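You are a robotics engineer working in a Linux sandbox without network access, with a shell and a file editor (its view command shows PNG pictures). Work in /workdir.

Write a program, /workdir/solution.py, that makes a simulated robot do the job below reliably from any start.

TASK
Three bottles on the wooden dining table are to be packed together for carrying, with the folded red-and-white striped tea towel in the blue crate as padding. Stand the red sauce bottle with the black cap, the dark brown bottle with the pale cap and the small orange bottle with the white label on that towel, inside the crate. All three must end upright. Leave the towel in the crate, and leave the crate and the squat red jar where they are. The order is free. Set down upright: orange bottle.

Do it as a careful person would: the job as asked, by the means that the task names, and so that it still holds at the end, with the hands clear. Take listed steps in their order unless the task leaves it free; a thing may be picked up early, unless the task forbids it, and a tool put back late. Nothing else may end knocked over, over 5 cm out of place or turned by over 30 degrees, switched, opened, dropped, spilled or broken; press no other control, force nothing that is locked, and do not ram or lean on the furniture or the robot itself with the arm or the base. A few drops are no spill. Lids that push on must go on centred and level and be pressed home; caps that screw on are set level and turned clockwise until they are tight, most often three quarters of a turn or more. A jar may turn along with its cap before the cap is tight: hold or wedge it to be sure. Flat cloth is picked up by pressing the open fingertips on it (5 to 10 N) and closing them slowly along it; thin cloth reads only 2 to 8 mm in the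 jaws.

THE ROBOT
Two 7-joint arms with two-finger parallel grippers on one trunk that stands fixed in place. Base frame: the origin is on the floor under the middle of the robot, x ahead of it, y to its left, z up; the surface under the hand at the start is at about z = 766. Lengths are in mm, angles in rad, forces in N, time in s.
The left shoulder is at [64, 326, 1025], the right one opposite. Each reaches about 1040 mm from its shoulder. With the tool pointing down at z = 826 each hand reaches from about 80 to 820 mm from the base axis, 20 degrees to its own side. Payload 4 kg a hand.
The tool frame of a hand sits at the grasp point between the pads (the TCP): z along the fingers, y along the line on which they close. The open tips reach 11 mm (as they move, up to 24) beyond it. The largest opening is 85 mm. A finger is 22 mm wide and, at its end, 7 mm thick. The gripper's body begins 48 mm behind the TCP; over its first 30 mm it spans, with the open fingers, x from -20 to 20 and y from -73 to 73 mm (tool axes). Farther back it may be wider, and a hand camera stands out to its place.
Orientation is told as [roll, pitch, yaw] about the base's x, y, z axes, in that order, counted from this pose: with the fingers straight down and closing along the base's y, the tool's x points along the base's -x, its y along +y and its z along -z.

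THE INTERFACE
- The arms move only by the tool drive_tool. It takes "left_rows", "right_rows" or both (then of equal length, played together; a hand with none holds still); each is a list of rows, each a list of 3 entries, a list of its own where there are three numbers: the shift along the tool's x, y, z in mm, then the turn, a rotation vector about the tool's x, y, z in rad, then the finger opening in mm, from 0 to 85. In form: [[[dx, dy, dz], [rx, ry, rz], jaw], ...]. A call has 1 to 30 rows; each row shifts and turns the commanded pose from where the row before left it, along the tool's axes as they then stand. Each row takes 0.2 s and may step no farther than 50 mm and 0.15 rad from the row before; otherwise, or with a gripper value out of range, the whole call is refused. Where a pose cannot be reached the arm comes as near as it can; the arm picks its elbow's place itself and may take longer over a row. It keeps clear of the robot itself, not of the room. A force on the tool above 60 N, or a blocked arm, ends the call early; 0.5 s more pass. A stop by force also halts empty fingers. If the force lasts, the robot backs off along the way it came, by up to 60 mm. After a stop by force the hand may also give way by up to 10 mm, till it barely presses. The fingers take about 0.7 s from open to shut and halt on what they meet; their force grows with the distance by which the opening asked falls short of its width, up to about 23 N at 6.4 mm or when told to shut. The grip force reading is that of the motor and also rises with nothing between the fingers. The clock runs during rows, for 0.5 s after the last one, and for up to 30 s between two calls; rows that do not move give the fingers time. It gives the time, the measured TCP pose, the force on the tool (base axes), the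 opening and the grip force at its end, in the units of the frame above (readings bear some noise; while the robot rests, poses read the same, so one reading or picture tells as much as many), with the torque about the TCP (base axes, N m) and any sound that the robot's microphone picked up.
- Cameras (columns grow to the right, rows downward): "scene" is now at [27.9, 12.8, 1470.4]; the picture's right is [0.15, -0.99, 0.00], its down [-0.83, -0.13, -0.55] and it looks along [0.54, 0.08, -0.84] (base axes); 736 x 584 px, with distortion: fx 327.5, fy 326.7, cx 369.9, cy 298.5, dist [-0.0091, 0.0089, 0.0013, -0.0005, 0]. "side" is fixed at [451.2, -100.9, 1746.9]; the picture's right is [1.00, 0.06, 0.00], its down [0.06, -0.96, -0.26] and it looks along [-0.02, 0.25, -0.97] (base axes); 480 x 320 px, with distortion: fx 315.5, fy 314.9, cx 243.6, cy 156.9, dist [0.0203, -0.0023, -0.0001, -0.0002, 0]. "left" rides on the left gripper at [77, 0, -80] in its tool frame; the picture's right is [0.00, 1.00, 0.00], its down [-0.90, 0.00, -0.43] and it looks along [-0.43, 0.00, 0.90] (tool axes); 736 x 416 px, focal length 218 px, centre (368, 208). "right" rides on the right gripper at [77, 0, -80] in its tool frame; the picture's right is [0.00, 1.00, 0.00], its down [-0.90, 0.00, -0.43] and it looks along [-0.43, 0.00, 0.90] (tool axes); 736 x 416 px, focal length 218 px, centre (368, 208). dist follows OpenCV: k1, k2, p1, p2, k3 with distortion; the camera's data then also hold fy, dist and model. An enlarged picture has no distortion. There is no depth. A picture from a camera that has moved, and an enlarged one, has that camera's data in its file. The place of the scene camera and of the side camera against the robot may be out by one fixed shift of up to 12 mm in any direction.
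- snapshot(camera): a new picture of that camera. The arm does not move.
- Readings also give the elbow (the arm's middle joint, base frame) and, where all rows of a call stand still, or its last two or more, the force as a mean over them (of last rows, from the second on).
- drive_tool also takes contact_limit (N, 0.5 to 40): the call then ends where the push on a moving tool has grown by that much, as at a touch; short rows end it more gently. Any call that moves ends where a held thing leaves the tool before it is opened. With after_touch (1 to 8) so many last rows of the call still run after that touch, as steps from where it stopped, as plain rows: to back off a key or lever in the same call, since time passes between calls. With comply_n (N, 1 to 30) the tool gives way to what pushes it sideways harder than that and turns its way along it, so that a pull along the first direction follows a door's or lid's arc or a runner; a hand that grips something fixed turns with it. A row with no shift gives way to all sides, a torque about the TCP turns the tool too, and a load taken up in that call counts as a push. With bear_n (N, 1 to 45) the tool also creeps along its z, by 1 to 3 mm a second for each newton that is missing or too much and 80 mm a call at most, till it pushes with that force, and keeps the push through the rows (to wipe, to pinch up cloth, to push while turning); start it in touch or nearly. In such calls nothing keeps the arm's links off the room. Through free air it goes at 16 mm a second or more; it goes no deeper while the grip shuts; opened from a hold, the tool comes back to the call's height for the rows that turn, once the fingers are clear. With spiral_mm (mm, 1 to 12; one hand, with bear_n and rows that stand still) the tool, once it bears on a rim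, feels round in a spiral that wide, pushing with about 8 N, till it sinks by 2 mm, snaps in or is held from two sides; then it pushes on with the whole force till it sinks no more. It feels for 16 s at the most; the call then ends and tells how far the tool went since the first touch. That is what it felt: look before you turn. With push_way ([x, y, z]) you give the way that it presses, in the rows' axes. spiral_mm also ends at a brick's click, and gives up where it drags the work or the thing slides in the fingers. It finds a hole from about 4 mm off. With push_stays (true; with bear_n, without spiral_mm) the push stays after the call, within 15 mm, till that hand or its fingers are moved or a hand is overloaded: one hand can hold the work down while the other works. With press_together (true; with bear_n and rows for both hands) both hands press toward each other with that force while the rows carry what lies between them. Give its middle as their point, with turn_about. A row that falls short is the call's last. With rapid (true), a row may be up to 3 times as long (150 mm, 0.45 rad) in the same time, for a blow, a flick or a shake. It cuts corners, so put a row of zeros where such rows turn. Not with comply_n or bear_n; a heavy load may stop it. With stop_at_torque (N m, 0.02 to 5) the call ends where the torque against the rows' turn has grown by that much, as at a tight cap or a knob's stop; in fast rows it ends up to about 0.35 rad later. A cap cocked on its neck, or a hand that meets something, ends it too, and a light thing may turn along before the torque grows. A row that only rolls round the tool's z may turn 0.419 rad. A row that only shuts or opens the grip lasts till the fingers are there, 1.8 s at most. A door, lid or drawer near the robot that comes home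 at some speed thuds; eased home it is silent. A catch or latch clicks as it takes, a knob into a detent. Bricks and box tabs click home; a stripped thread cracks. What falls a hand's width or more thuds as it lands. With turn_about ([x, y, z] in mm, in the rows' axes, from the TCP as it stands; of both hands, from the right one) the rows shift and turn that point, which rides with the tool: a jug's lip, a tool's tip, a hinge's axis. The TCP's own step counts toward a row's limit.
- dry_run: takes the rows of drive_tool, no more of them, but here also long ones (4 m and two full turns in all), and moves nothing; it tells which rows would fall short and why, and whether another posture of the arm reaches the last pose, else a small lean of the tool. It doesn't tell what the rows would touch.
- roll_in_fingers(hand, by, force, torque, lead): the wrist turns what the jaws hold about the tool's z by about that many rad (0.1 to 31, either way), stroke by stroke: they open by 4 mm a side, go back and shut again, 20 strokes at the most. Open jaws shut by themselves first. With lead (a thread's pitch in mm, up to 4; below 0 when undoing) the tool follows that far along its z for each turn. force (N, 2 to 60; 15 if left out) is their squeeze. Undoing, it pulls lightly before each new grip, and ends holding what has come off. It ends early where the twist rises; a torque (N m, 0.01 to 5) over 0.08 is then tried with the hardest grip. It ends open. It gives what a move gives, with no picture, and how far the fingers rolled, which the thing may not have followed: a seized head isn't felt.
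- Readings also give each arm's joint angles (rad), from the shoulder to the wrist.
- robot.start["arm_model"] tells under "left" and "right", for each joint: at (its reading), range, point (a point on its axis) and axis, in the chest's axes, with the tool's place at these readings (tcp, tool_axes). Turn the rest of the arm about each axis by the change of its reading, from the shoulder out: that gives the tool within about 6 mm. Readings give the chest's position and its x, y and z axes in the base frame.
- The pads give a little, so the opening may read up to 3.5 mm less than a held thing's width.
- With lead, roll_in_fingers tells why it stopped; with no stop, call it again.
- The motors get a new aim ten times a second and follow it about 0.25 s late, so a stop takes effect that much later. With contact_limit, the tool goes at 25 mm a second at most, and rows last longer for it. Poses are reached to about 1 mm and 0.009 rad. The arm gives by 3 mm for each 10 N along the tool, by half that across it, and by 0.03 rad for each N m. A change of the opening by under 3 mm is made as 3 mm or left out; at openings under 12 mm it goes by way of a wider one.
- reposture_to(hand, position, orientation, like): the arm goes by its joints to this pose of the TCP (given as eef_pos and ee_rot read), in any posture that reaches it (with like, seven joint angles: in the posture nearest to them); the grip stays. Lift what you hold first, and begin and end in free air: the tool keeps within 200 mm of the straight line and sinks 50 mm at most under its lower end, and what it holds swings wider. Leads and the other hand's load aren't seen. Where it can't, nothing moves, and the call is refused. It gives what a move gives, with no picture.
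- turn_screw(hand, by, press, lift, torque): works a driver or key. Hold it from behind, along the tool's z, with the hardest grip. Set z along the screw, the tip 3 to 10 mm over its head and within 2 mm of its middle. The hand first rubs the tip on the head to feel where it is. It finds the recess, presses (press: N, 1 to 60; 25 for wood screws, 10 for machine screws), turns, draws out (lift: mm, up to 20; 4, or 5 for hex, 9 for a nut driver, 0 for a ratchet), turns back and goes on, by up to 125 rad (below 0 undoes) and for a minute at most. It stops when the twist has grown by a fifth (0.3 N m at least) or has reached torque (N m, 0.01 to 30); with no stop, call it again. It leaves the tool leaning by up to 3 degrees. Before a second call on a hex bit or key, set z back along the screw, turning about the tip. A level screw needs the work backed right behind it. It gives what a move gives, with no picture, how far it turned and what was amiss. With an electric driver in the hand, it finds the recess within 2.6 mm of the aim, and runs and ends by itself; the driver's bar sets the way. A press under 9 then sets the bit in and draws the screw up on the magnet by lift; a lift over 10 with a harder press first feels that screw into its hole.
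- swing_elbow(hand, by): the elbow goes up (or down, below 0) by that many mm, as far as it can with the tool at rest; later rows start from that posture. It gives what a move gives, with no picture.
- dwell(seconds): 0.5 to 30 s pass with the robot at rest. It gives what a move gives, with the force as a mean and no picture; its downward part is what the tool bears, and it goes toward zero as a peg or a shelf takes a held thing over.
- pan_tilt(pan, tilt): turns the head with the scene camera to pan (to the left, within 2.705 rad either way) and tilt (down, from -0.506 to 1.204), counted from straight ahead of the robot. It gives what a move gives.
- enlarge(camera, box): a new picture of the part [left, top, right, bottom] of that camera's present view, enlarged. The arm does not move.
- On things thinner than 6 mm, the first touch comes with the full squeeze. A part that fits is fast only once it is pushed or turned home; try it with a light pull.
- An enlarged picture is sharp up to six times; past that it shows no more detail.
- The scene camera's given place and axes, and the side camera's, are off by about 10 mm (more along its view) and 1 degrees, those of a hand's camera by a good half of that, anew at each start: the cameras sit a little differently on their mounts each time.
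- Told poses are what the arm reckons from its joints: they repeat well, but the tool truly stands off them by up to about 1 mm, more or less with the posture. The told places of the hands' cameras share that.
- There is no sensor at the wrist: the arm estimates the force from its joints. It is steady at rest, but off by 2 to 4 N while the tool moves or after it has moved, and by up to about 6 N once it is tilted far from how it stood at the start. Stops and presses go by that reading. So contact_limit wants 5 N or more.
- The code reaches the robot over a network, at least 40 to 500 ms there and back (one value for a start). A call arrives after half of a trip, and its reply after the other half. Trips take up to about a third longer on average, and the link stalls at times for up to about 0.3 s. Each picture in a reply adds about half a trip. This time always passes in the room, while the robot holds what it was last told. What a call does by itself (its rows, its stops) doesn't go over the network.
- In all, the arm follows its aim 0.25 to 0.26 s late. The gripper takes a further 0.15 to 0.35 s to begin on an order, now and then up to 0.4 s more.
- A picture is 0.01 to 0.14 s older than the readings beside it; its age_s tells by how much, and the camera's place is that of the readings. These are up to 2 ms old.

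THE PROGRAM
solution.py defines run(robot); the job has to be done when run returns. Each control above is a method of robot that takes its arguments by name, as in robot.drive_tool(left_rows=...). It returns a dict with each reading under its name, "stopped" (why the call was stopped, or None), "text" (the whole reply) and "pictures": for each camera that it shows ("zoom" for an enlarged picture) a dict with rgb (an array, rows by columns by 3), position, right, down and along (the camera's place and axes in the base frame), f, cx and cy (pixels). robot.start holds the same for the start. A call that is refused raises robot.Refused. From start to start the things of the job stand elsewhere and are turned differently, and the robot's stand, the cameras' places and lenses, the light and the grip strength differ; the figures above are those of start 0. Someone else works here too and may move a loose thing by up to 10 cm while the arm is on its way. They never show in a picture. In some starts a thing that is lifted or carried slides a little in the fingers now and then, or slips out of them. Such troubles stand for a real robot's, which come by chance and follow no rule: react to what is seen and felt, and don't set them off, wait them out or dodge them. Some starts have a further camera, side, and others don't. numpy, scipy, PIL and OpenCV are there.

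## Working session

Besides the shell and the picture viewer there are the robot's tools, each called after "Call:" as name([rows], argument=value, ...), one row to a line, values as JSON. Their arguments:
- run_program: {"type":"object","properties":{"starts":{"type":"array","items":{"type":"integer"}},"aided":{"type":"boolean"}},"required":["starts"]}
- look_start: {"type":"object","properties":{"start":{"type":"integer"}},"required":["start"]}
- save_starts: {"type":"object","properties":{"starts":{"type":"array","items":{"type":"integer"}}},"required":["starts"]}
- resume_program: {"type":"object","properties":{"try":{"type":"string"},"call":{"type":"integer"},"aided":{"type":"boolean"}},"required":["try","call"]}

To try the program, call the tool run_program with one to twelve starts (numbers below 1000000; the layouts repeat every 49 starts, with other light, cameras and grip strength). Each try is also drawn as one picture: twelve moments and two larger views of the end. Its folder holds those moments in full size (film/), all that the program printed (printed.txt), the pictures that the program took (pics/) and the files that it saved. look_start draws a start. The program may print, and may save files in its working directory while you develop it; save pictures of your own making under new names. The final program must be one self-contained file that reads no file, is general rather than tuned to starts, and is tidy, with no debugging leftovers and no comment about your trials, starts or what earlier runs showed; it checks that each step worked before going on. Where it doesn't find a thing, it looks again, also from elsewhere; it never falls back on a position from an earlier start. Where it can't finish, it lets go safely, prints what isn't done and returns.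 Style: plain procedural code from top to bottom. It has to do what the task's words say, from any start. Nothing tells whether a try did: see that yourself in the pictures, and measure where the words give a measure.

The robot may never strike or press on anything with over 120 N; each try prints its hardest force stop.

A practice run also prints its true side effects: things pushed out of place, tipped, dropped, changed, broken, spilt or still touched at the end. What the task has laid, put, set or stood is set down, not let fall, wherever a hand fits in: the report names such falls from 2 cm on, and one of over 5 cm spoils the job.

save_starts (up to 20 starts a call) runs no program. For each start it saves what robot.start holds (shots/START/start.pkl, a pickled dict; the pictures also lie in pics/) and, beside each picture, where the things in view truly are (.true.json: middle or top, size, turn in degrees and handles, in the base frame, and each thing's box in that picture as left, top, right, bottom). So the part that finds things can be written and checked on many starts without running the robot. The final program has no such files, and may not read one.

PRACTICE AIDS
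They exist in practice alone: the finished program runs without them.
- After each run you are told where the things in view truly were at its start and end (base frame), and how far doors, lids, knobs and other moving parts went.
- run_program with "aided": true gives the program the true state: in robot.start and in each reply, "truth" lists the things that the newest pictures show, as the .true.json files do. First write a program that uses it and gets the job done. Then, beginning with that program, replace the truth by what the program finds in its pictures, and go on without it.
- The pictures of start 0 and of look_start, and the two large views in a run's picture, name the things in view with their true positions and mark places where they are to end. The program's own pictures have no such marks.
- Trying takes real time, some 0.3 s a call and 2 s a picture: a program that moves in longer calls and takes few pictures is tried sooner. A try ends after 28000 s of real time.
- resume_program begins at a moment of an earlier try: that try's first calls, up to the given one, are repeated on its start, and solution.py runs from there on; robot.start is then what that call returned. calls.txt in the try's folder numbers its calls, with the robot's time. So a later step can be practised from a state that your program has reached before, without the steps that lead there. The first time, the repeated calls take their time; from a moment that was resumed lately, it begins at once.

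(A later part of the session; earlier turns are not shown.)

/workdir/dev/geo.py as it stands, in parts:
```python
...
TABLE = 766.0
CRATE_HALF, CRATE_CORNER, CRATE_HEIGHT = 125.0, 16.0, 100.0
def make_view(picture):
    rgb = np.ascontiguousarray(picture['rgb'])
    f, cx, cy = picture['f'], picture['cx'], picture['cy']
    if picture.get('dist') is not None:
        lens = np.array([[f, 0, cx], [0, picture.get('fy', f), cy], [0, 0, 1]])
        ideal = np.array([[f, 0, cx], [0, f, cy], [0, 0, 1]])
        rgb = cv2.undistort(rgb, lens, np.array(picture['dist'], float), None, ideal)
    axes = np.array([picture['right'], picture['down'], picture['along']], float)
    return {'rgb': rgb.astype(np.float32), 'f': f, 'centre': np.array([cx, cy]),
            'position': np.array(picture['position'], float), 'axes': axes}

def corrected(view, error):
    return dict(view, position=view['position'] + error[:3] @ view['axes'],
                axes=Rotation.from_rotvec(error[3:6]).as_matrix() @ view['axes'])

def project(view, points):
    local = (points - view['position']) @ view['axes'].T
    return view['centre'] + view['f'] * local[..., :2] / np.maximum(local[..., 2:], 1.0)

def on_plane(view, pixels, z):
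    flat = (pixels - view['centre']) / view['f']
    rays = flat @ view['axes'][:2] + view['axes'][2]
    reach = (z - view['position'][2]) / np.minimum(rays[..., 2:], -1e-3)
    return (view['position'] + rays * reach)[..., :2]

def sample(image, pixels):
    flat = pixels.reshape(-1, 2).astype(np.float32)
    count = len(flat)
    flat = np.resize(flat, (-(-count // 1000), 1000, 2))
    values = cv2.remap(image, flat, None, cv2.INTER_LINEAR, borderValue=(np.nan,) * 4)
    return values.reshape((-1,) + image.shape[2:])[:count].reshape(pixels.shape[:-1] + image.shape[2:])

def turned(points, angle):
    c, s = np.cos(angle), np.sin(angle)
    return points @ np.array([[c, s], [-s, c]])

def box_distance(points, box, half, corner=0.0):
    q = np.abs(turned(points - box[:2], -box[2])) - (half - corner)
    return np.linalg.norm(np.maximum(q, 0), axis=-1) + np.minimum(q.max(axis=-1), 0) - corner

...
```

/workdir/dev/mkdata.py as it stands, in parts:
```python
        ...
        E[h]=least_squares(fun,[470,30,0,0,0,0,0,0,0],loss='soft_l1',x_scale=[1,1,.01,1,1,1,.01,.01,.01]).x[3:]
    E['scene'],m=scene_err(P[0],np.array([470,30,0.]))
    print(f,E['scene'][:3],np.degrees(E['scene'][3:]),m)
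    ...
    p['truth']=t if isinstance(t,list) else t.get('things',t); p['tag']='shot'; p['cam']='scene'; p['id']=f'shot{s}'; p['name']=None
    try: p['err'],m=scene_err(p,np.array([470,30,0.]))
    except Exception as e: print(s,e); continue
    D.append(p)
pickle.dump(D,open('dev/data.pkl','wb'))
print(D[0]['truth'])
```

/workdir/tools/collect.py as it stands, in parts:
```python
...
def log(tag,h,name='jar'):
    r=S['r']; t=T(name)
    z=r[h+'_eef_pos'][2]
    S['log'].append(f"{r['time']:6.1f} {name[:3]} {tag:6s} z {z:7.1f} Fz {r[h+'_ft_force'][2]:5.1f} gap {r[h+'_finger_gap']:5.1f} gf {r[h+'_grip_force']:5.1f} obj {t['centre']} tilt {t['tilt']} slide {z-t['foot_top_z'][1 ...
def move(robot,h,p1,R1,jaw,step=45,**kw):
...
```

View /workdir/view/z.png

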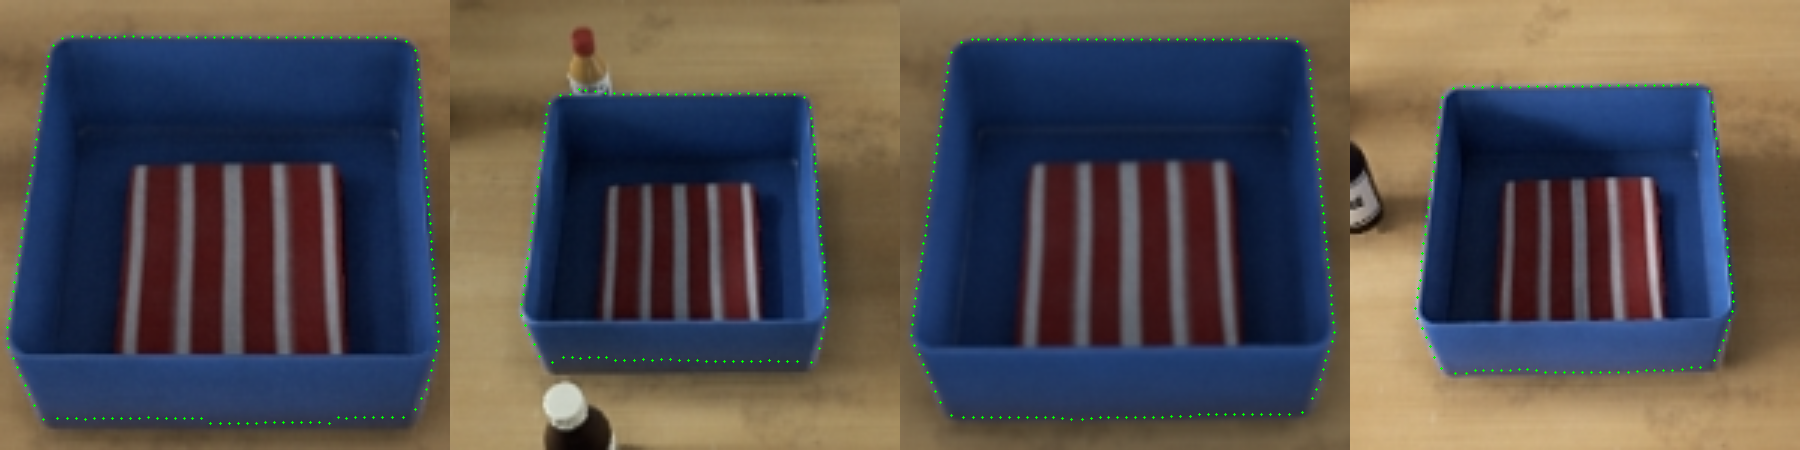

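```bash
cd /workdir && sed -i "s/E\['scene'\],m=scene_err(P\[0\],np.array(\[470,30,0.\]))/E['scene'],m=np.zeros(6),0/; s/try: p\['err'\],m=scene_err(p,np.array(\[470,30,0.\]))/try: p['err']=np.zeros(6)/; /print(f,E/d; /if s==0/d; /print(D\[0\]/d" dev/mkdata.py && python3 dev/mkdata.py && cat >> dev/geo.py <<'E'

def tones(view):
    """Lightness, redness and blueness of each pixel, as logarithms against the table's wood."""
    log = np.log(view['rgb'] + 8)
    tone = np.dstack([log.mean(2), log[..., 0] - log[..., 1], log[..., 2] - log[..., 1]])
    rows, columns = np.mgrid[0:tone.shape[0]:4, 0:tone.shape[1]:4]
    spots = on_plane(view, np.dstack([columns, rows]), TABLE)
    some = tone[::4, ::4][(np.abs(spots - [560, 0]) < [320, 520]).all(2)]
    wood = some[(some[:, 1] - some[:, 2] > 0.2) & (some[:, 0] > 3.7)]
    view['wood']=np.median(wood,axis=0); view['nwood']=len(wood)
    return tone - np.median(wood, axis=0)
E
cat > dev/t3.py <<'E'
import sys,pickle,glob; sys.path.insert(0,'dev')
from geo import *
import matplotlib; matplotlib.use('Agg'); import matplotlib.pyplot as plt
np.set_printoptions(precision=2,suppress=True,linewidth=170)
D=pickle.load(open('dev/data.pkl','rb'))
G={'hot':(170,14,26,105,148),'soy':(150,14,26,88,128),'pla':(120,10.5,20,74,100),'jar':(120,31,36,85,95)}
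R={}
W=[]
for p in D:
    if p['tag'] in('hover','pre','up','cal'):
        v=corrected(make_view(p),p['err']); T=tones(v); W.append(np.r_[v['wood'],v['nwood']])
        for t in p['truth']:
            k=t['name'][:3]
            if k in G and (t['name']==p['name'] or k=='jar' or p['tag']=='cal' or (p['tag']=='up' and t['foot_top_z'][0]>775)):
                H,r,Rb,h0,h1=G[k]; c=np.array(t['centre'][:2]); z=t['foot_top_z'][0]
                d=v['position'][:2]-c; d/=np.linalg.norm(d)
                top=np.r_[c,z+H]
                px=project(v,top)
                if not(20<px[0]<716 and 20<px[1]<(250 if p['tag']!='pre' else 400)): continue
                a=np.linspace(-1,1,5)
                dd=np.array([turned(d,x) for x in a])
                pts={'cap':np.c_[c+dd*r*.5,np.full(5,z+H)],'side':np.c_[c+dd*r,np.full(5,z+H-10)],'sho':np.c_[c+dd*(r+.75*(Rb-r)),np.full(5,z+h0+.25*(h1-h0))]}
                if k=='jar': pts['sho']=np.c_[c+dd*Rb,np.full(5,z+80)]
                for n,q in pts.items(): R.setdefault(k+n,[]).append(np.nanmedian(sample(T,project(v,q)),0))
W=np.array(W); print(W.min(0),np.percentile(W,5,axis=0),np.median(W,0),W.max(0))
fig,ax=plt.subplots(1,2,figsize=(18,9))
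col={'hot':'r','soy':'g','pla':'orange','jar':'purple'}
for n,a in R.items():
    a=np.array(a); print(n,len(a),np.nanpercentile(a,3,axis=0),np.nanmedian(a,0),np.nanpercentile(a,97,axis=0))
    m={'cap':'o','sid':'+','sho':'^'}[n[3:6]]
    ax[0].scatter(a[:,1],a[:,0],c=col[n[:3]],marker=m,s=14,label=n); ax[1].scatter(a[:,1],a[:,2],c=col[n[:3]],marker=m,s=14)
ax[0].legend(); ax[0].set_xlabel('red'); ax[0].set_ylabel('light'); ax[1].set_ylabel('blue'); ax[0].grid(); ax[1].grid(); plt.tight_layout(); plt.savefig('view/z.png',dpi=90)
E
python3 dev/t3.py 2>&1 | grep -v Warn
```

```text
Traceback (most recent call last):
  File "/workdir/dev/t3.py", line 3, in <module>
    import matplotlib; matplotlib.use('Agg'); import matplotlib.pyplot as plt
    ^^^^^^^^^^^^^^^^^
ModuleNotFoundError: No module named 'matplotlib'
```

```bash
cd /workdir && python3 - <<'E'
s=open('dev/t3.py').read()
s=s.replace("import matplotlib; matplotlib.use('Agg'); import matplotlib.pyplot as plt\n","")
s=s[:s.index("fig,ax")]+'''
im=np.full((800,1700,3),255,np.uint8)
col={'hot':(0,0,255),'soy':(0,150,0),'pla':(0,165,255),'jar':(200,0,200)}
X=lambda r,o:int(o+(r+.6)*350); Y=lambda l:int(250-l*220); Y2=lambda b:int(500-b*450)
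for r in np.arange(-.5,1.6,.25):
    for o in(0,850): cv2.line(im,(X(r,o),0),(X(r,o),800),(220,220,220)); cv2.putText(im,'%.2f'%r,(X(r,o),790),0,.4,(0,0,0))
for l in np.arange(-2.5,1.1,.25):
    cv2.line(im,(0,Y(l)),(800,Y(l)),(220,220,220)); cv2.putText(im,'%.2f'%l,(0,Y(l)),0,.4,(0,0,0))
    cv2.line(im,(850,Y2(l)),(1700,Y2(l)),(220,220,220)); cv2.putText(im,'%.2f'%l,(850,Y2(l)),0,.4,(0,0,0))
for n,a in R.items():
    a=np.array(a); a=a[np.isfinite(a).all(1)]; print(n,len(a),np.nanpercentile(a,3,axis=0),np.nanmedian(a,0),np.nanpercentile(a,97,axis=0))
    m={'cap':cv2.MARKER_SQUARE,'sid':cv2.MARKER_CROSS,'sho':cv2.MARKER_TRIANGLE_UP}[n[3:6]]
    for q in a:
        cv2.drawMarker(im,(X(q[1],0),Y(q[0])),col[n[:3]],m,6); cv2.drawMarker(im,(X(q[1],850),Y2(q[2])),col[n[:3]],m,6)
cv2.imwrite('view/z.png',im)
'''
open('dev/t3.py','w').write(s)
E
python3 dev/t3.py 2>&1 | grep -v Warn
```

```text
[   4.52    0.09   -0.38 4139.  ] [   4.58    0.11   -0.37 4478.4 ] [   4.82    0.18   -0.32 6888.  ] [    5.15     0.24    -0.23 18067.  ]
soycap 60 [ 0.29 -0.2   0.21] [ 0.43 -0.17  0.26] [ 0.6  -0.15  0.31]
soyside 60 [-0.05 -0.18  0.17] [ 0.18 -0.14  0.23] [ 0.41 -0.08  0.27]
soysho 60 [-1.79 -0.08 -0.07] [-1.46  0.08  0.24] [-1.15  0.17  0.74]
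placap 69 [-0.65  0.16  0.17] [-0.46  0.63  0.23] [-0.02  0.72  0.35]
plaside 69 [-0.96  0.25 -0.12] [-0.64  0.54  0.11] [-0.25  0.7   0.28]
plasho 69 [-0.51  0.04 -0.28] [-0.31  0.09 -0.18] [-0.    0.14 -0.04]
jarcap 33 [-1.12 -0.25  0.33] [-0.6  -0.23  0.38] [-0.16 -0.18  0.4 ]
jarside 33 [-1.45 -0.13  0.12] [-1.28 -0.09  0.23] [-0.54  0.3   0.3 ]
jarsho 33 [-0.73  0.03 -0.02] [-0.55  0.39  0.11] [-0.18  0.49  0.17]
hotcap 45 [-1.15 -0.25  0.34] [-0.88 -0.22  0.37] [-0.53 -0.19  0.41]
hotside 45 [-1.29 -0.2   0.06] [-0.99 -0.07  0.35] [-0.79  0.11  0.47]
hotsho 45 [-0.87  0.76 -0.13] [-0.65  0.85  0.02] [-0.38  0.94  0.33]
```

View /workdir/view/z.png

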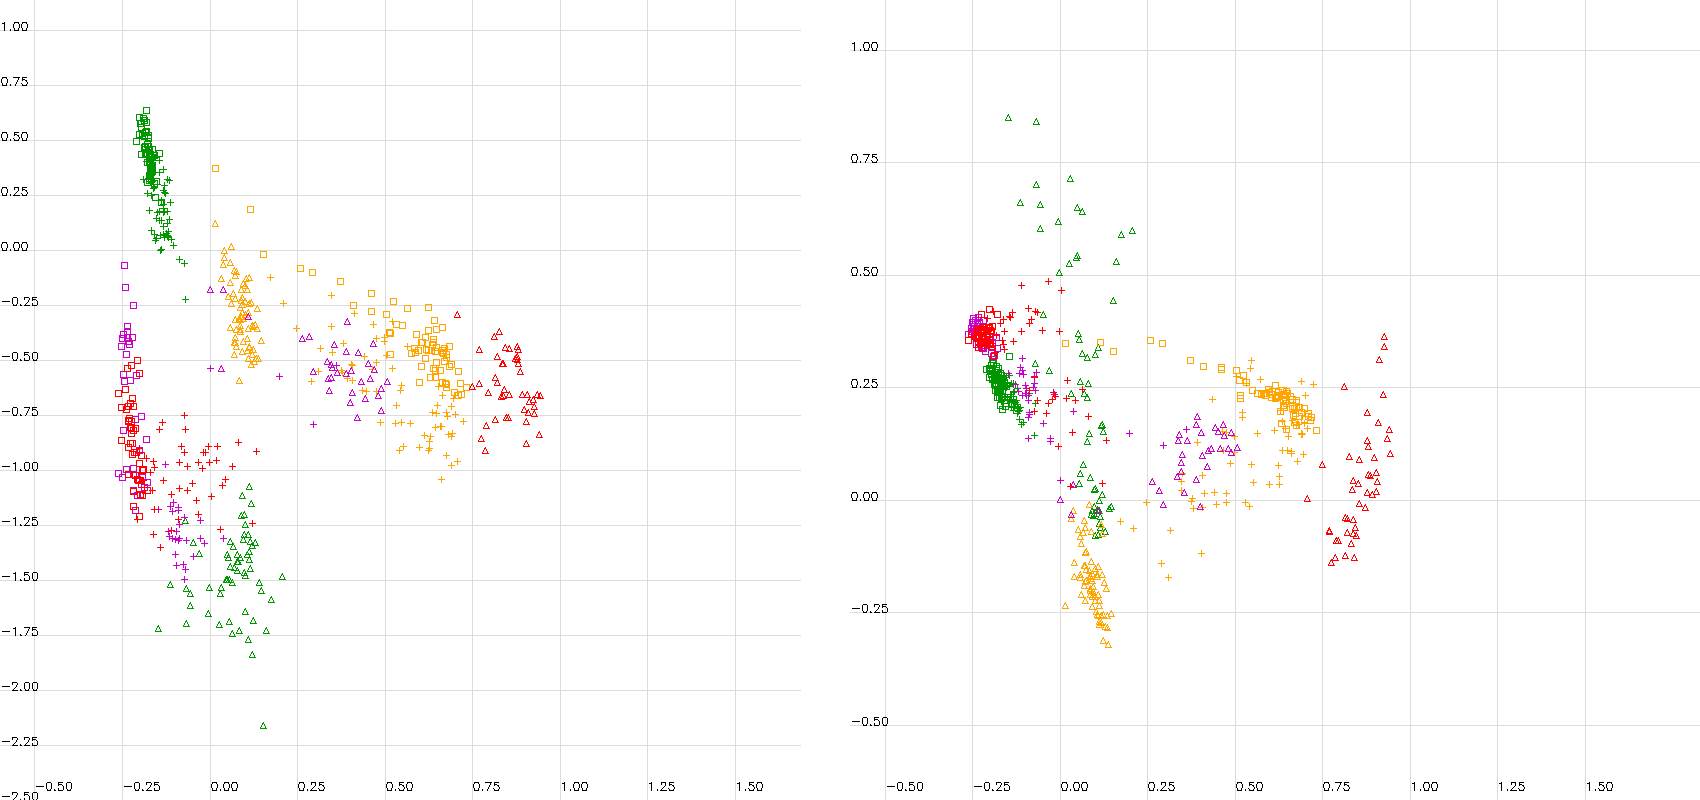

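```bash
cd /workdir && cat > dev/per.py <<'E'
from geo import *
from collections import namedtuple
TOWEL_TOP = TABLE + 21.0
Shape = namedtuple('Shape', 'height cap_radius cap_height radius shoulder cap_colour body_colour')
SHAPES = {
    'orange bottle': Shape(120, 10.5, 20, 20, 74, 'dark red', 'orange'),
    'brown bottle': Shape(150, 14, 20, 26, 88, 'pale', 'brown'),
    'red bottle': Shape(170, 14, 20, 26, 105, 'black', 'red'),
    'jar': Shape(120, 31, 18, 36, 85, 'black', 'jam'),
}
def ramp(values, zero, one):
    return np.clip((values - zero) / (one - zero), 0, 1)

def colours(view):
    light, red, blue = np.moveaxis(cv2.GaussianBlur(tones(view), (0, 0), 0.6), 2, 0)
    grey = ramp(blue, 0.05, 0.15) * ramp(blue, 0.7, 0.55) * ramp(red, -0.5, -0.35)
    return {
        'pale': grey * ramp(light, -0.35, -0.05) * ramp(red, 0.0, -0.08),
        'black': grey * ramp(light, -0.1, -0.4) * ramp(red, 0.35, 0.1),
        'brown': ramp(light, -0.6, -1.0) * ramp(red, 0.45, 0.3) * ramp(red, -0.35, -0.15),
        'red': ramp(red, 0.5, 0.7),
        'dark red': ramp(red, 0.2, 0.4) * ramp(red, 0.95, 0.8) * ramp(blue, -0.1, 0.05),
        'jam': ramp(red, 0.1, 0.25) * ramp(red, 0.75, 0.6),
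        'orange': ramp(red, -0.05, 0.02) * ramp(red, 0.45, 0.3) * ramp(blue, 0.08, -0.08) * ramp(light, -1.1, -0.8),
    }

def rings(view, feet, radius, height, angles):
    """Pixels of points round upright things; angle 0 is the side that faces the camera."""
    towards = view['position'][:2] - feet[:, :2]
    angles = np.arctan2(towards[:, 1], towards[:, 0])[:, None] + angles
    offsets = np.dstack([radius * np.cos(angles), radius * np.sin(angles), np.full(angles.shape, float(height))])
    return project(view, feet[:, None] + offsets)

def match(view, shape, feet, parts=False):
    def share(colour, radius, height, angles):
        return np.nan_to_num(sample(view['colours'][colour], rings(view, feet, radius, height, angles))).mean(1)
    around, front = np.linspace(-np.pi, np.pi, 12, endpoint=False), np.linspace(-1.2, 1.2, 7)
    r, top, neck = shape.cap_radius, shape.height, shape.height - shape.cap_height
    cap = np.mean([share(shape.cap_colour, 0.3 * r, top, around), share(shape.cap_colour, 0.75 * r, top, around),
                   share(shape.cap_colour, 0.8 * r, neck + 8, front)], 0)
    body = np.mean([share(shape.body_colour, r + u * (shape.radius - r), neck + u * (shape.shoulder - neck), front)
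                    for u in (0.5, 0.8)], 0)
    halo = np.mean([share(shape.cap_colour, 1.5 * r, top, np.linspace(1.4, 2 * np.pi - 1.4, 9)),
                    share(shape.cap_colour, 1.5 * r, neck, front)], 0)
    if parts: return cap, body, halo
    return cap * body * (1 - 0.8 * halo)

def grid(centre, reach, step):
    axes = [np.arange(c - r, c + r + step / 2, step) for c, r in zip(centre, reach)]
    return np.stack(np.meshgrid(*axes, indexing='ij'), -1).reshape(-1, len(axes))

def standing(spots, crate):
    inside = box_distance(spots, crate, CRATE_HALF) < 0
    return np.column_stack([spots, np.where(inside, TOWEL_TOP, TABLE)])
E
cat > dev/t4.py <<'E'
import sys,pickle,glob,time; sys.path.insert(0,'dev')
from per import *
np.set_printoptions(precision=2,suppress=True,linewidth=170)
D=pickle.load(open('dev/data.pkl','rb'))
N={'hot':'red bottle','soy':'brown bottle','pla':'orange bottle','jar':'jar'}
crate=np.array([470,30,0.]); G=standing(grid((550,0),(360,600),4),crate)
R=[]
for p in D:
    if p['tag'] in('held','at'): continue
    v=corrected(make_view(p),p['err']); v['colours']=colours(v)
    for t in p['truth']:
        n=N.get(t['name'][:3])
        if not n or t['foot_top_z'][0]>800: continue
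        sh=SHAPES[n]
        F=G[sample(v['colours'][sh.cap_colour],project(v,G+[0,0,sh.height]))>0.4]
        if not len(F): continue
        s=match(v,sh,F); d=np.linalg.norm(F[:,:2]-t['centre'][:2],axis=1); near=d<(40 if p['cam']=='scene' else 20)
        st=s[near].max() if near.any() else 0; sf=s[d>60].max() if (d>60).any() else 0
        e=d[near][s[near].argmax()] if near.any() else -1
        must=(p['cam']=='scene') or (p['tag'] in('hover','pre','up') and p['name']==t['name'])
        R.append((p['id'],p['tag'],n,must,st,sf,e,F[d>60][s[d>60].argmax()] if sf else None))
for n in N.values():
  for tags in(('shot',),('survey',),('end',),('hover','pre'),('up',),('cal','over')):
    a=np.array([(r[4],r[6]) for r in R if r[2]==n and r[1] in tags and r[3]]).reshape(-1,2)
    f=sorted([(round(float(r[5]),2),r[0],r[7][:2].astype(int).tolist()) for r in R if r[2]==n and r[1] in tags and r[5]],reverse=True)[:2]
    print(n[:3],tags[0],len(a),'true',np.sort(a[:,0])[:5],'err',np.sort(a[:,1])[-2:],'false',f)
E
time python3 dev/t4.py 2>&1 | grep -v Warn
```

```text
red shot 39 true [0.56 0.67 0.68 0.68 0.68] err [37.34 38.29] false [(0.4, 'shot32', [454, 12]), (0.31, 'shot6', [418, 28])]
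red survey 9 true [0.5  0.7  0.79 0.8  0.8 ] err [26.02 37.34] false [(0.25, 'start3:0', [398, 28]), (0.22, 'start4:0', [590, 288])]
red end 9 true [0.78 0.86 0.88 0.88 0.89] err [21.19 38.08] false [(0.35, 'start3:25', [374, 0]), (0.35, 'start33:25', [374, 32])]
red hover 22 true [0.55 0.59 0.6  0.61 0.62] err [4.47 5.  ] false [(0.34, 'start4:28', [486, -8]), (0.28, 'start4:25', [474, -8])]
red up 9 true [0.86 0.87 0.92 0.93 0.97] err [2.24 3.16] false [(0.47, 'start33:12', [486, 12]), (0.43, 'start4:12', [498, 12])]
red cal 0 true [] err [] false [(0.66, 'start29:11', [394, 12]), (0.62, 'start5:11', [394, 196])]
bro shot 39 true [0.7  0.77 0.77 0.78 0.82] err [26.08 29.15] false [(0.63, 'shot3', [878, 556]), (0.61, 'shot11', [774, -328])]
bro survey 9 true [0.85 0.89 0.9  0.91 0.92] err [22.2  29.73] false [(0.31, 'start11:0', [190, 600]), (0.13, 'start5:0', [302, 268])]
bro end 9 true [0.86 0.89 0.89 0.91 0.92] err [22.36 38.28] false [(0.31, 'start11:28', [190, 600]), (0.29, 'start3:25', [358, 76])]
bro hover 22 true [0.57 0.7  0.7  0.72 0.82] err [4.24 4.47] false [(0.72, 'start2:7', [222, 332]), (0.64, 'start4:13', [194, 356])]
bro up 9 true [0.85 0.94 0.94 0.97 0.98] err [3.16 3.16] false [(0.65, 'start3:12', [226, -204]), (0.62, 'start37:24', [346, 332])]
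bro cal 0 true [] err [] false [(0.86, 'start33:3', [334, 404]), (0.77, 'start4:32', [226, -308])]
ora shot 39 true [0.32 0.66 0.69 0.73 0.75] err [31.95 37.34] false [(0.4, 'shot11', [558, 268]), (0.39, 'shot36', [546, 256])]
ora survey 9 true [0.19 0.77 0.77 0.8  0.81] err [31.95 38.91] false [(0.41, 'start11:0', [558, 276]), (0.3, 'start31:0', [550, 268])]
ora end 9 true [0.24 0.37 0.37 0.37 0.38] err [28.64 38.28] false [(0.39, 'start11:28', [558, 280]), (0.33, 'start3:25', [554, 276])]
ora hover 20 true [0.82 0.84 0.88 0.93 0.94] err [3.61 4.47] false [(0.65, 'start11:16', [542, 248]), (0.58, 'start31:13', [538, 240])]
ora up 9 true [0.6  0.7  0.71 0.77 0.79] err [5.  5.1] false [(0.49, 'start11:15', [614, 240]), (0.46, 'start4:24', [594, 236])]
ora cal 0 true [] err [] false [(0.52, 'start4:5', [614, 252]), (0.52, 'start11:5', [618, 240])]
jar shot 39 true [0.37 0.41 0.54 0.6  0.62] err [36.06 36.06] false [(0.42, 'shot20', [666, 592]), (0.4, 'shot36', [682, 588])]
jar survey 9 true [0.68 0.69 0.69 0.7  0.7 ] err [27.78 33.29] false [(0.28, 'start5:0', [598, 300]), (0.17, 'start31:0', [594, 308])]
jar end 9 true [0.69 0.69 0.69 0.7  0.7 ] err [26.91 33.29] false [(0.29, 'start5:25', [598, 300]), (0.27, 'start11:28', [386, 64])]
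jar hover 0 true [] err [] false [(0.33, 'start3:13', [470, 600]), (0.3, 'start29:7', [190, -376])]
jar up 0 true [] err [] false [(0.4, 'start31:12', [442, 4]), (0.37, 'start11:15', [434, 4])]
jar cal 0 true [] err [] false [(0.52, 'start3:17', [422, 576]), (0.42, 'start5:11', [346, 236])]
real	0m22.857s
user	0m21.590s
sys	0m1.702s
```

```bash
cd /workdir && cat >> dev/t4.py <<'E'
def crop(p,n,foot,txt):
    v=corrected(make_view(p),p['err']); sh=SHAPES[n]; F=np.array([foot],float)
    a=np.linspace(0,2*np.pi,24)
    curves=[rings(v,F,r,h,a)[0] for r,h in((sh.cap_radius,sh.height),(sh.radius,sh.shoulder),(sh.radius,0))]
    allp=np.vstack(curves); c=(allp.min(0)+allp.max(0))/2; size=np.clip((allp.max(0)-allp.min(0)).max()*1.6,50,400); k=220/size
    M=np.array([[k,0,110-k*c[0]],[0,k,110-k*c[1]]]); im=cv2.warpAffine(v['rgb'].astype(np.uint8)[:,:,::-1].copy(),M,(220,220))
    for q in curves: cv2.polylines(im,[((q-c)*k+110).astype(np.int32)],True,(0,255,0))
    cv2.putText(im,txt,(2,12),0,.42,(0,255,255)); return im
if len(sys.argv)>1:
    P={p['id']:p for p in D}; rows=[]
    for n in list(N.values())[:3]:
        f=sorted([r for r in R if r[2]==n and r[5]],key=lambda r:-r[5])[:8]
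        rows.append(np.hstack([crop(P[r[0]],n,r[7],'F %s %.2f'%(r[0],r[5])) for r in f]))
        f=sorted([r for r in R if r[2]==n and r[3] and r[8] is not None],key=lambda r:r[4])[:8]
        rows.append(np.hstack([crop(P[r[0]],n,r[8],'T %s %.2f'%(r[0],r[4])) for r in f]))
    cv2.imwrite('view/z.png',np.vstack(rows))
E
sed -i 's/argmax()\] if sf else None))/argmax()] if sf else None,F[near][s[near].argmax()] if near.any() else None))/; s/(40 if p\[.cam.\]==.scene. else 20)/(50 if p["cam"]=="scene" else 20)/' dev/t4.py; python3 dev/t4.py v >/dev/null 2>&1
```

```text
(no output)
```

View /workdir/view/z.png

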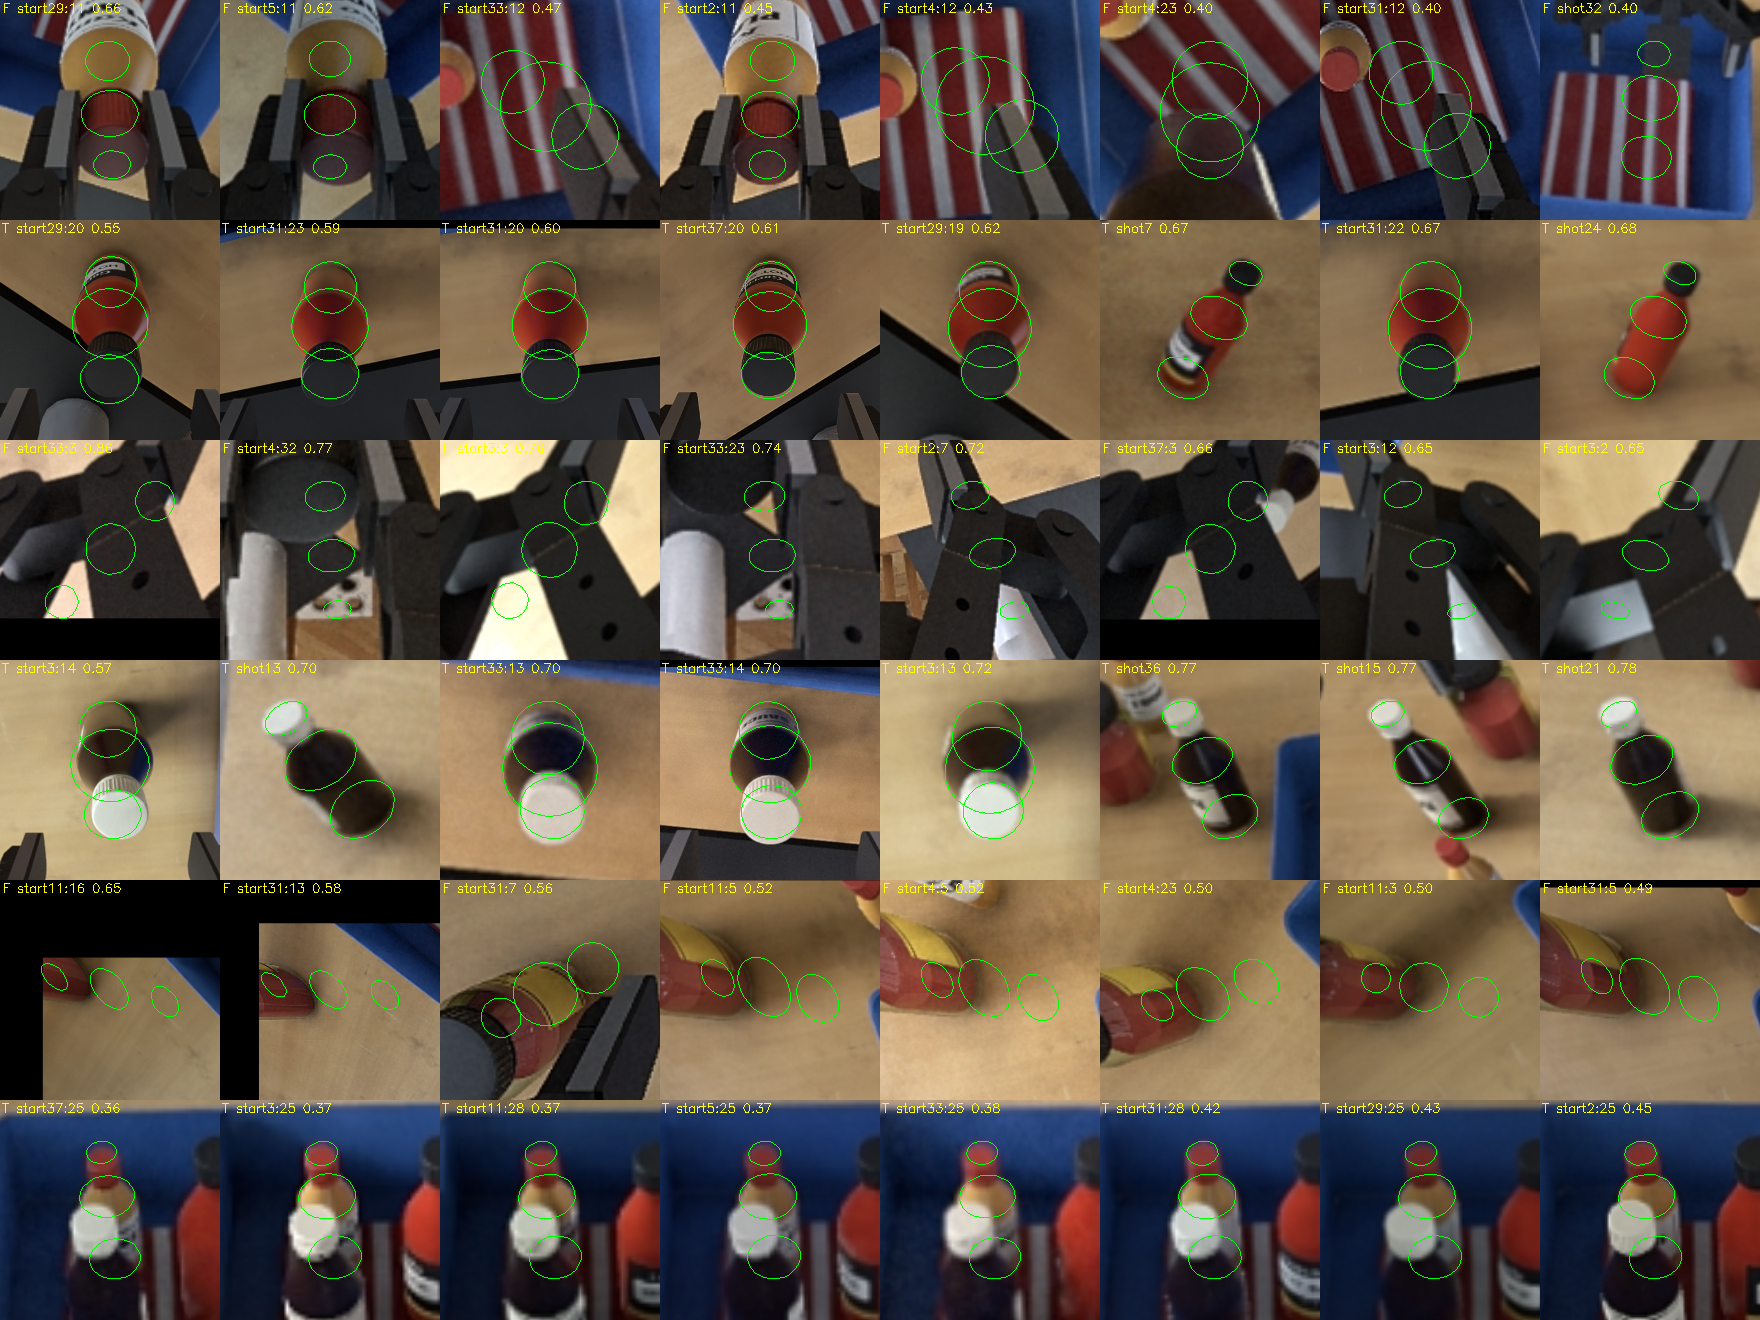

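```bash
cd /workdir && cat >> dev/per.py <<'E'

def edge_fit(view, shape, feet, parts=False):
    """How sharply the picture changes across the outline that the cap and the shoulder would have."""
    r, top, neck = shape.cap_radius, shape.height, shape.height - shape.cap_height
    def contrast(radius, height, angles):
        inner, outer = [sample(view['tones'], rings(view, feet, radius + d, height, angles)) for d in (-1.0, 1.0)]
        return np.nan_to_num(np.minimum(np.linalg.norm((inner - outer) * [1, 2, 2], axis=2), 0.8)).mean(1)
    front = np.linspace(-1.5, 1.5, 20)
    sides = np.r_[np.linspace(-1.9, -1.2, 5), np.linspace(1.2, 1.9, 5)]
    out = contrast(r, top, front + np.pi), contrast(r, neck, front), contrast(shape.radius, shape.shoulder, sides)
    return out if parts else out[0] + out[1] + 0.5 * out[2]
E
cat > dev/t5.py <<'E'
import sys,pickle,glob,time; sys.path.insert(0,'dev')
from per import *
np.set_printoptions(precision=1,suppress=True,linewidth=170)
D=pickle.load(open('dev/data.pkl','rb'))
N={'hot':'red bottle','soy':'brown bottle','pla':'orange bottle'}
for k,n in N.items():
    V=[]
    for p in D:
        if p['tag'] in('pre',) and p['name'][:3]==k:
            v=corrected(make_view(p),p['err']); v['tones']=cv2.GaussianBlur(tones(v),(0,0),1.5)
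            t=[t for t in p['truth'] if t['name']==p['name']][0]; V.append((v,np.array(t['centre'][:2],float)))
    sh=SHAPES[n]; G=grid((0,0),(5,5),0.5)
    def run(sh):
        S=[];E=[]
        for v,c in V:
            s=edge_fit(v,sh,np.c_[G+c,np.full(len(G),TABLE)]); S.append(s.max()); E.append(G[s.argmax()])
        return np.mean(S),np.array(E)
    for it in range(2):
      for f,ds in(('cap_radius',np.arange(-1,1.6,.25)),('cap_height',np.arange(-4,4.1,1)),('radius',np.arange(-1,1.1,.5)),('shoulder',np.arange(-9,9.1,3))):
        c=[sh._replace(**{f:getattr(sh,f)+d}) for d in ds]; s=[run(x)[0] for x in c]; sh=c[int(np.argmax(s))]
    s,E=run(sh); print(n,sh[:5],s); print(E.T)
E
python3 dev/t5.py
```

```text
red bottle (170, np.float64(14.25), np.float64(18.0), np.float64(25.5), np.float64(102.0)) 1.8326570091127543
[[ 0.   0.   0.5 -1.  -0.5 -0.5  0.5 -1.   0.   0.   0. ]
 [-2.  -0.5 -0.5  0.5  0.   0.5 -0.5  0.   0.  -0.5  0. ]]
brown bottle (150, np.float64(14.25), np.float64(20.0), np.float64(25.0), np.float64(85.0)) 1.7065280643339653
[[ 0.  -1.   0.   0.  -1.5  0.   0.5 -0.5  0.  -1.   0. ]
 [-1.5 -1.   0.  -0.5  0.   0.5  0.  -0.5 -0.5  0.5  0. ]]
orange bottle (120, np.float64(10.75), np.float64(19.0), np.float64(20.0), np.float64(71.0)) 1.8283473297413089
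[[-1.5 -0.5 -0.5 -0.5 -0.5 -1.  -1.   0.  -1.5 -1. ]
 [ 0.  -1.5 -1.5 -0.5 -0.5 -2.   1.   0.5  1.   0.5]]
```

```bash
cd /workdir && python3 - <<'E'
import pickle,numpy as np
A=[]
for s in range(39):
    d=pickle.load(open(f'shots/{s}/start.pkl','rb'))
    A.append(np.r_[d['chest position'],d['left_eef_pos'],d['right_eef_pos'],d['left_ee_rot'],d['right_ee_rot'],d['arm_model']['left'][1]['point'] if isinstance(d['arm_model']['left'],list) else d['arm_model']['left']['joints'][1]['point']])
A=np.array(A); np.set_printoptions(precision=2,suppress=True,linewidth=200); print(A.min(0)); print(A.max(0))
print(str(d['arm_model']['left'])[:1200])
E
```

```text
Traceback (most recent call last):
  File "<stdin>", line 5, in <module>
KeyError: 'joints'
```

```bash
cd /workdir && python3 - <<'E'
import pickle,numpy as np
A=[]
for s in range(39):
    d=pickle.load(open(f'shots/{s}/start.pkl','rb'))
    A.append(np.r_[d['chest position'],d['left_eef_pos'],d['right_eef_pos'],d['left_ee_rot'],d['right_ee_rot']])
A=np.array(A); np.set_printoptions(precision=2,suppress=True,linewidth=200); print(A.min(0)); print(A.max(0))
print(str(d['arm_model']['left'])[:1200])
E
```

```text
[  -0.2    -0.2  1024.5   404.6   177.8  1013.8   373.2  -233.7  1012.2    -0.01   -0.     -0.     -0.     -0.     -0.  ]
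[   0.3     0.2  1025.    557.7   535.   1113.    532.3    -4.3  1115.3     0.      0.      0.01    0.      0.      0.  ]
{'at': [0.66008, 0.41172, 1.16588, 1.54654, -0.38031, 1.43361, -2.61415], 'range': [[-3.05433, 3.05433], [-2.19911, 2.19911], [-3.05433, 3.05433], [0.03491, 2.53073], [-3.05433, 3.05433], [-2.04204, 2.04204], [-3.05433, 3.05433]], 'point': [[60.0, 330.0, -128.4], [63.3, 334.2, 0.0], [133.7, 287.7, 192.8], [202.9, 230.8, 383.3], [384.1, 329.4, 352.7], [474.9, 382.1, 338.3], [475.2, 382.0, 170.9]], 'axis': [[0.0, 0.0, -1.0], [0.6132, 0.7899, 0.0], [0.3161, -0.2454, 0.9164], [-0.4238, 0.8277, 0.3678], [0.8562, 0.4985, -0.1354], [-0.5032, 0.8642, -0.0001], [0.0012, 0.0006, -1.0]], 'slides': [False, False, False, False, False, False, False], 'tcp': [475.3, 382.1, 28.8], 'tool_axes': [[-1.0, 0.0001, -0.0012], [0.0001, 1.0, 0.0006], [0.0012, 0.0006, -1.0]]}
```

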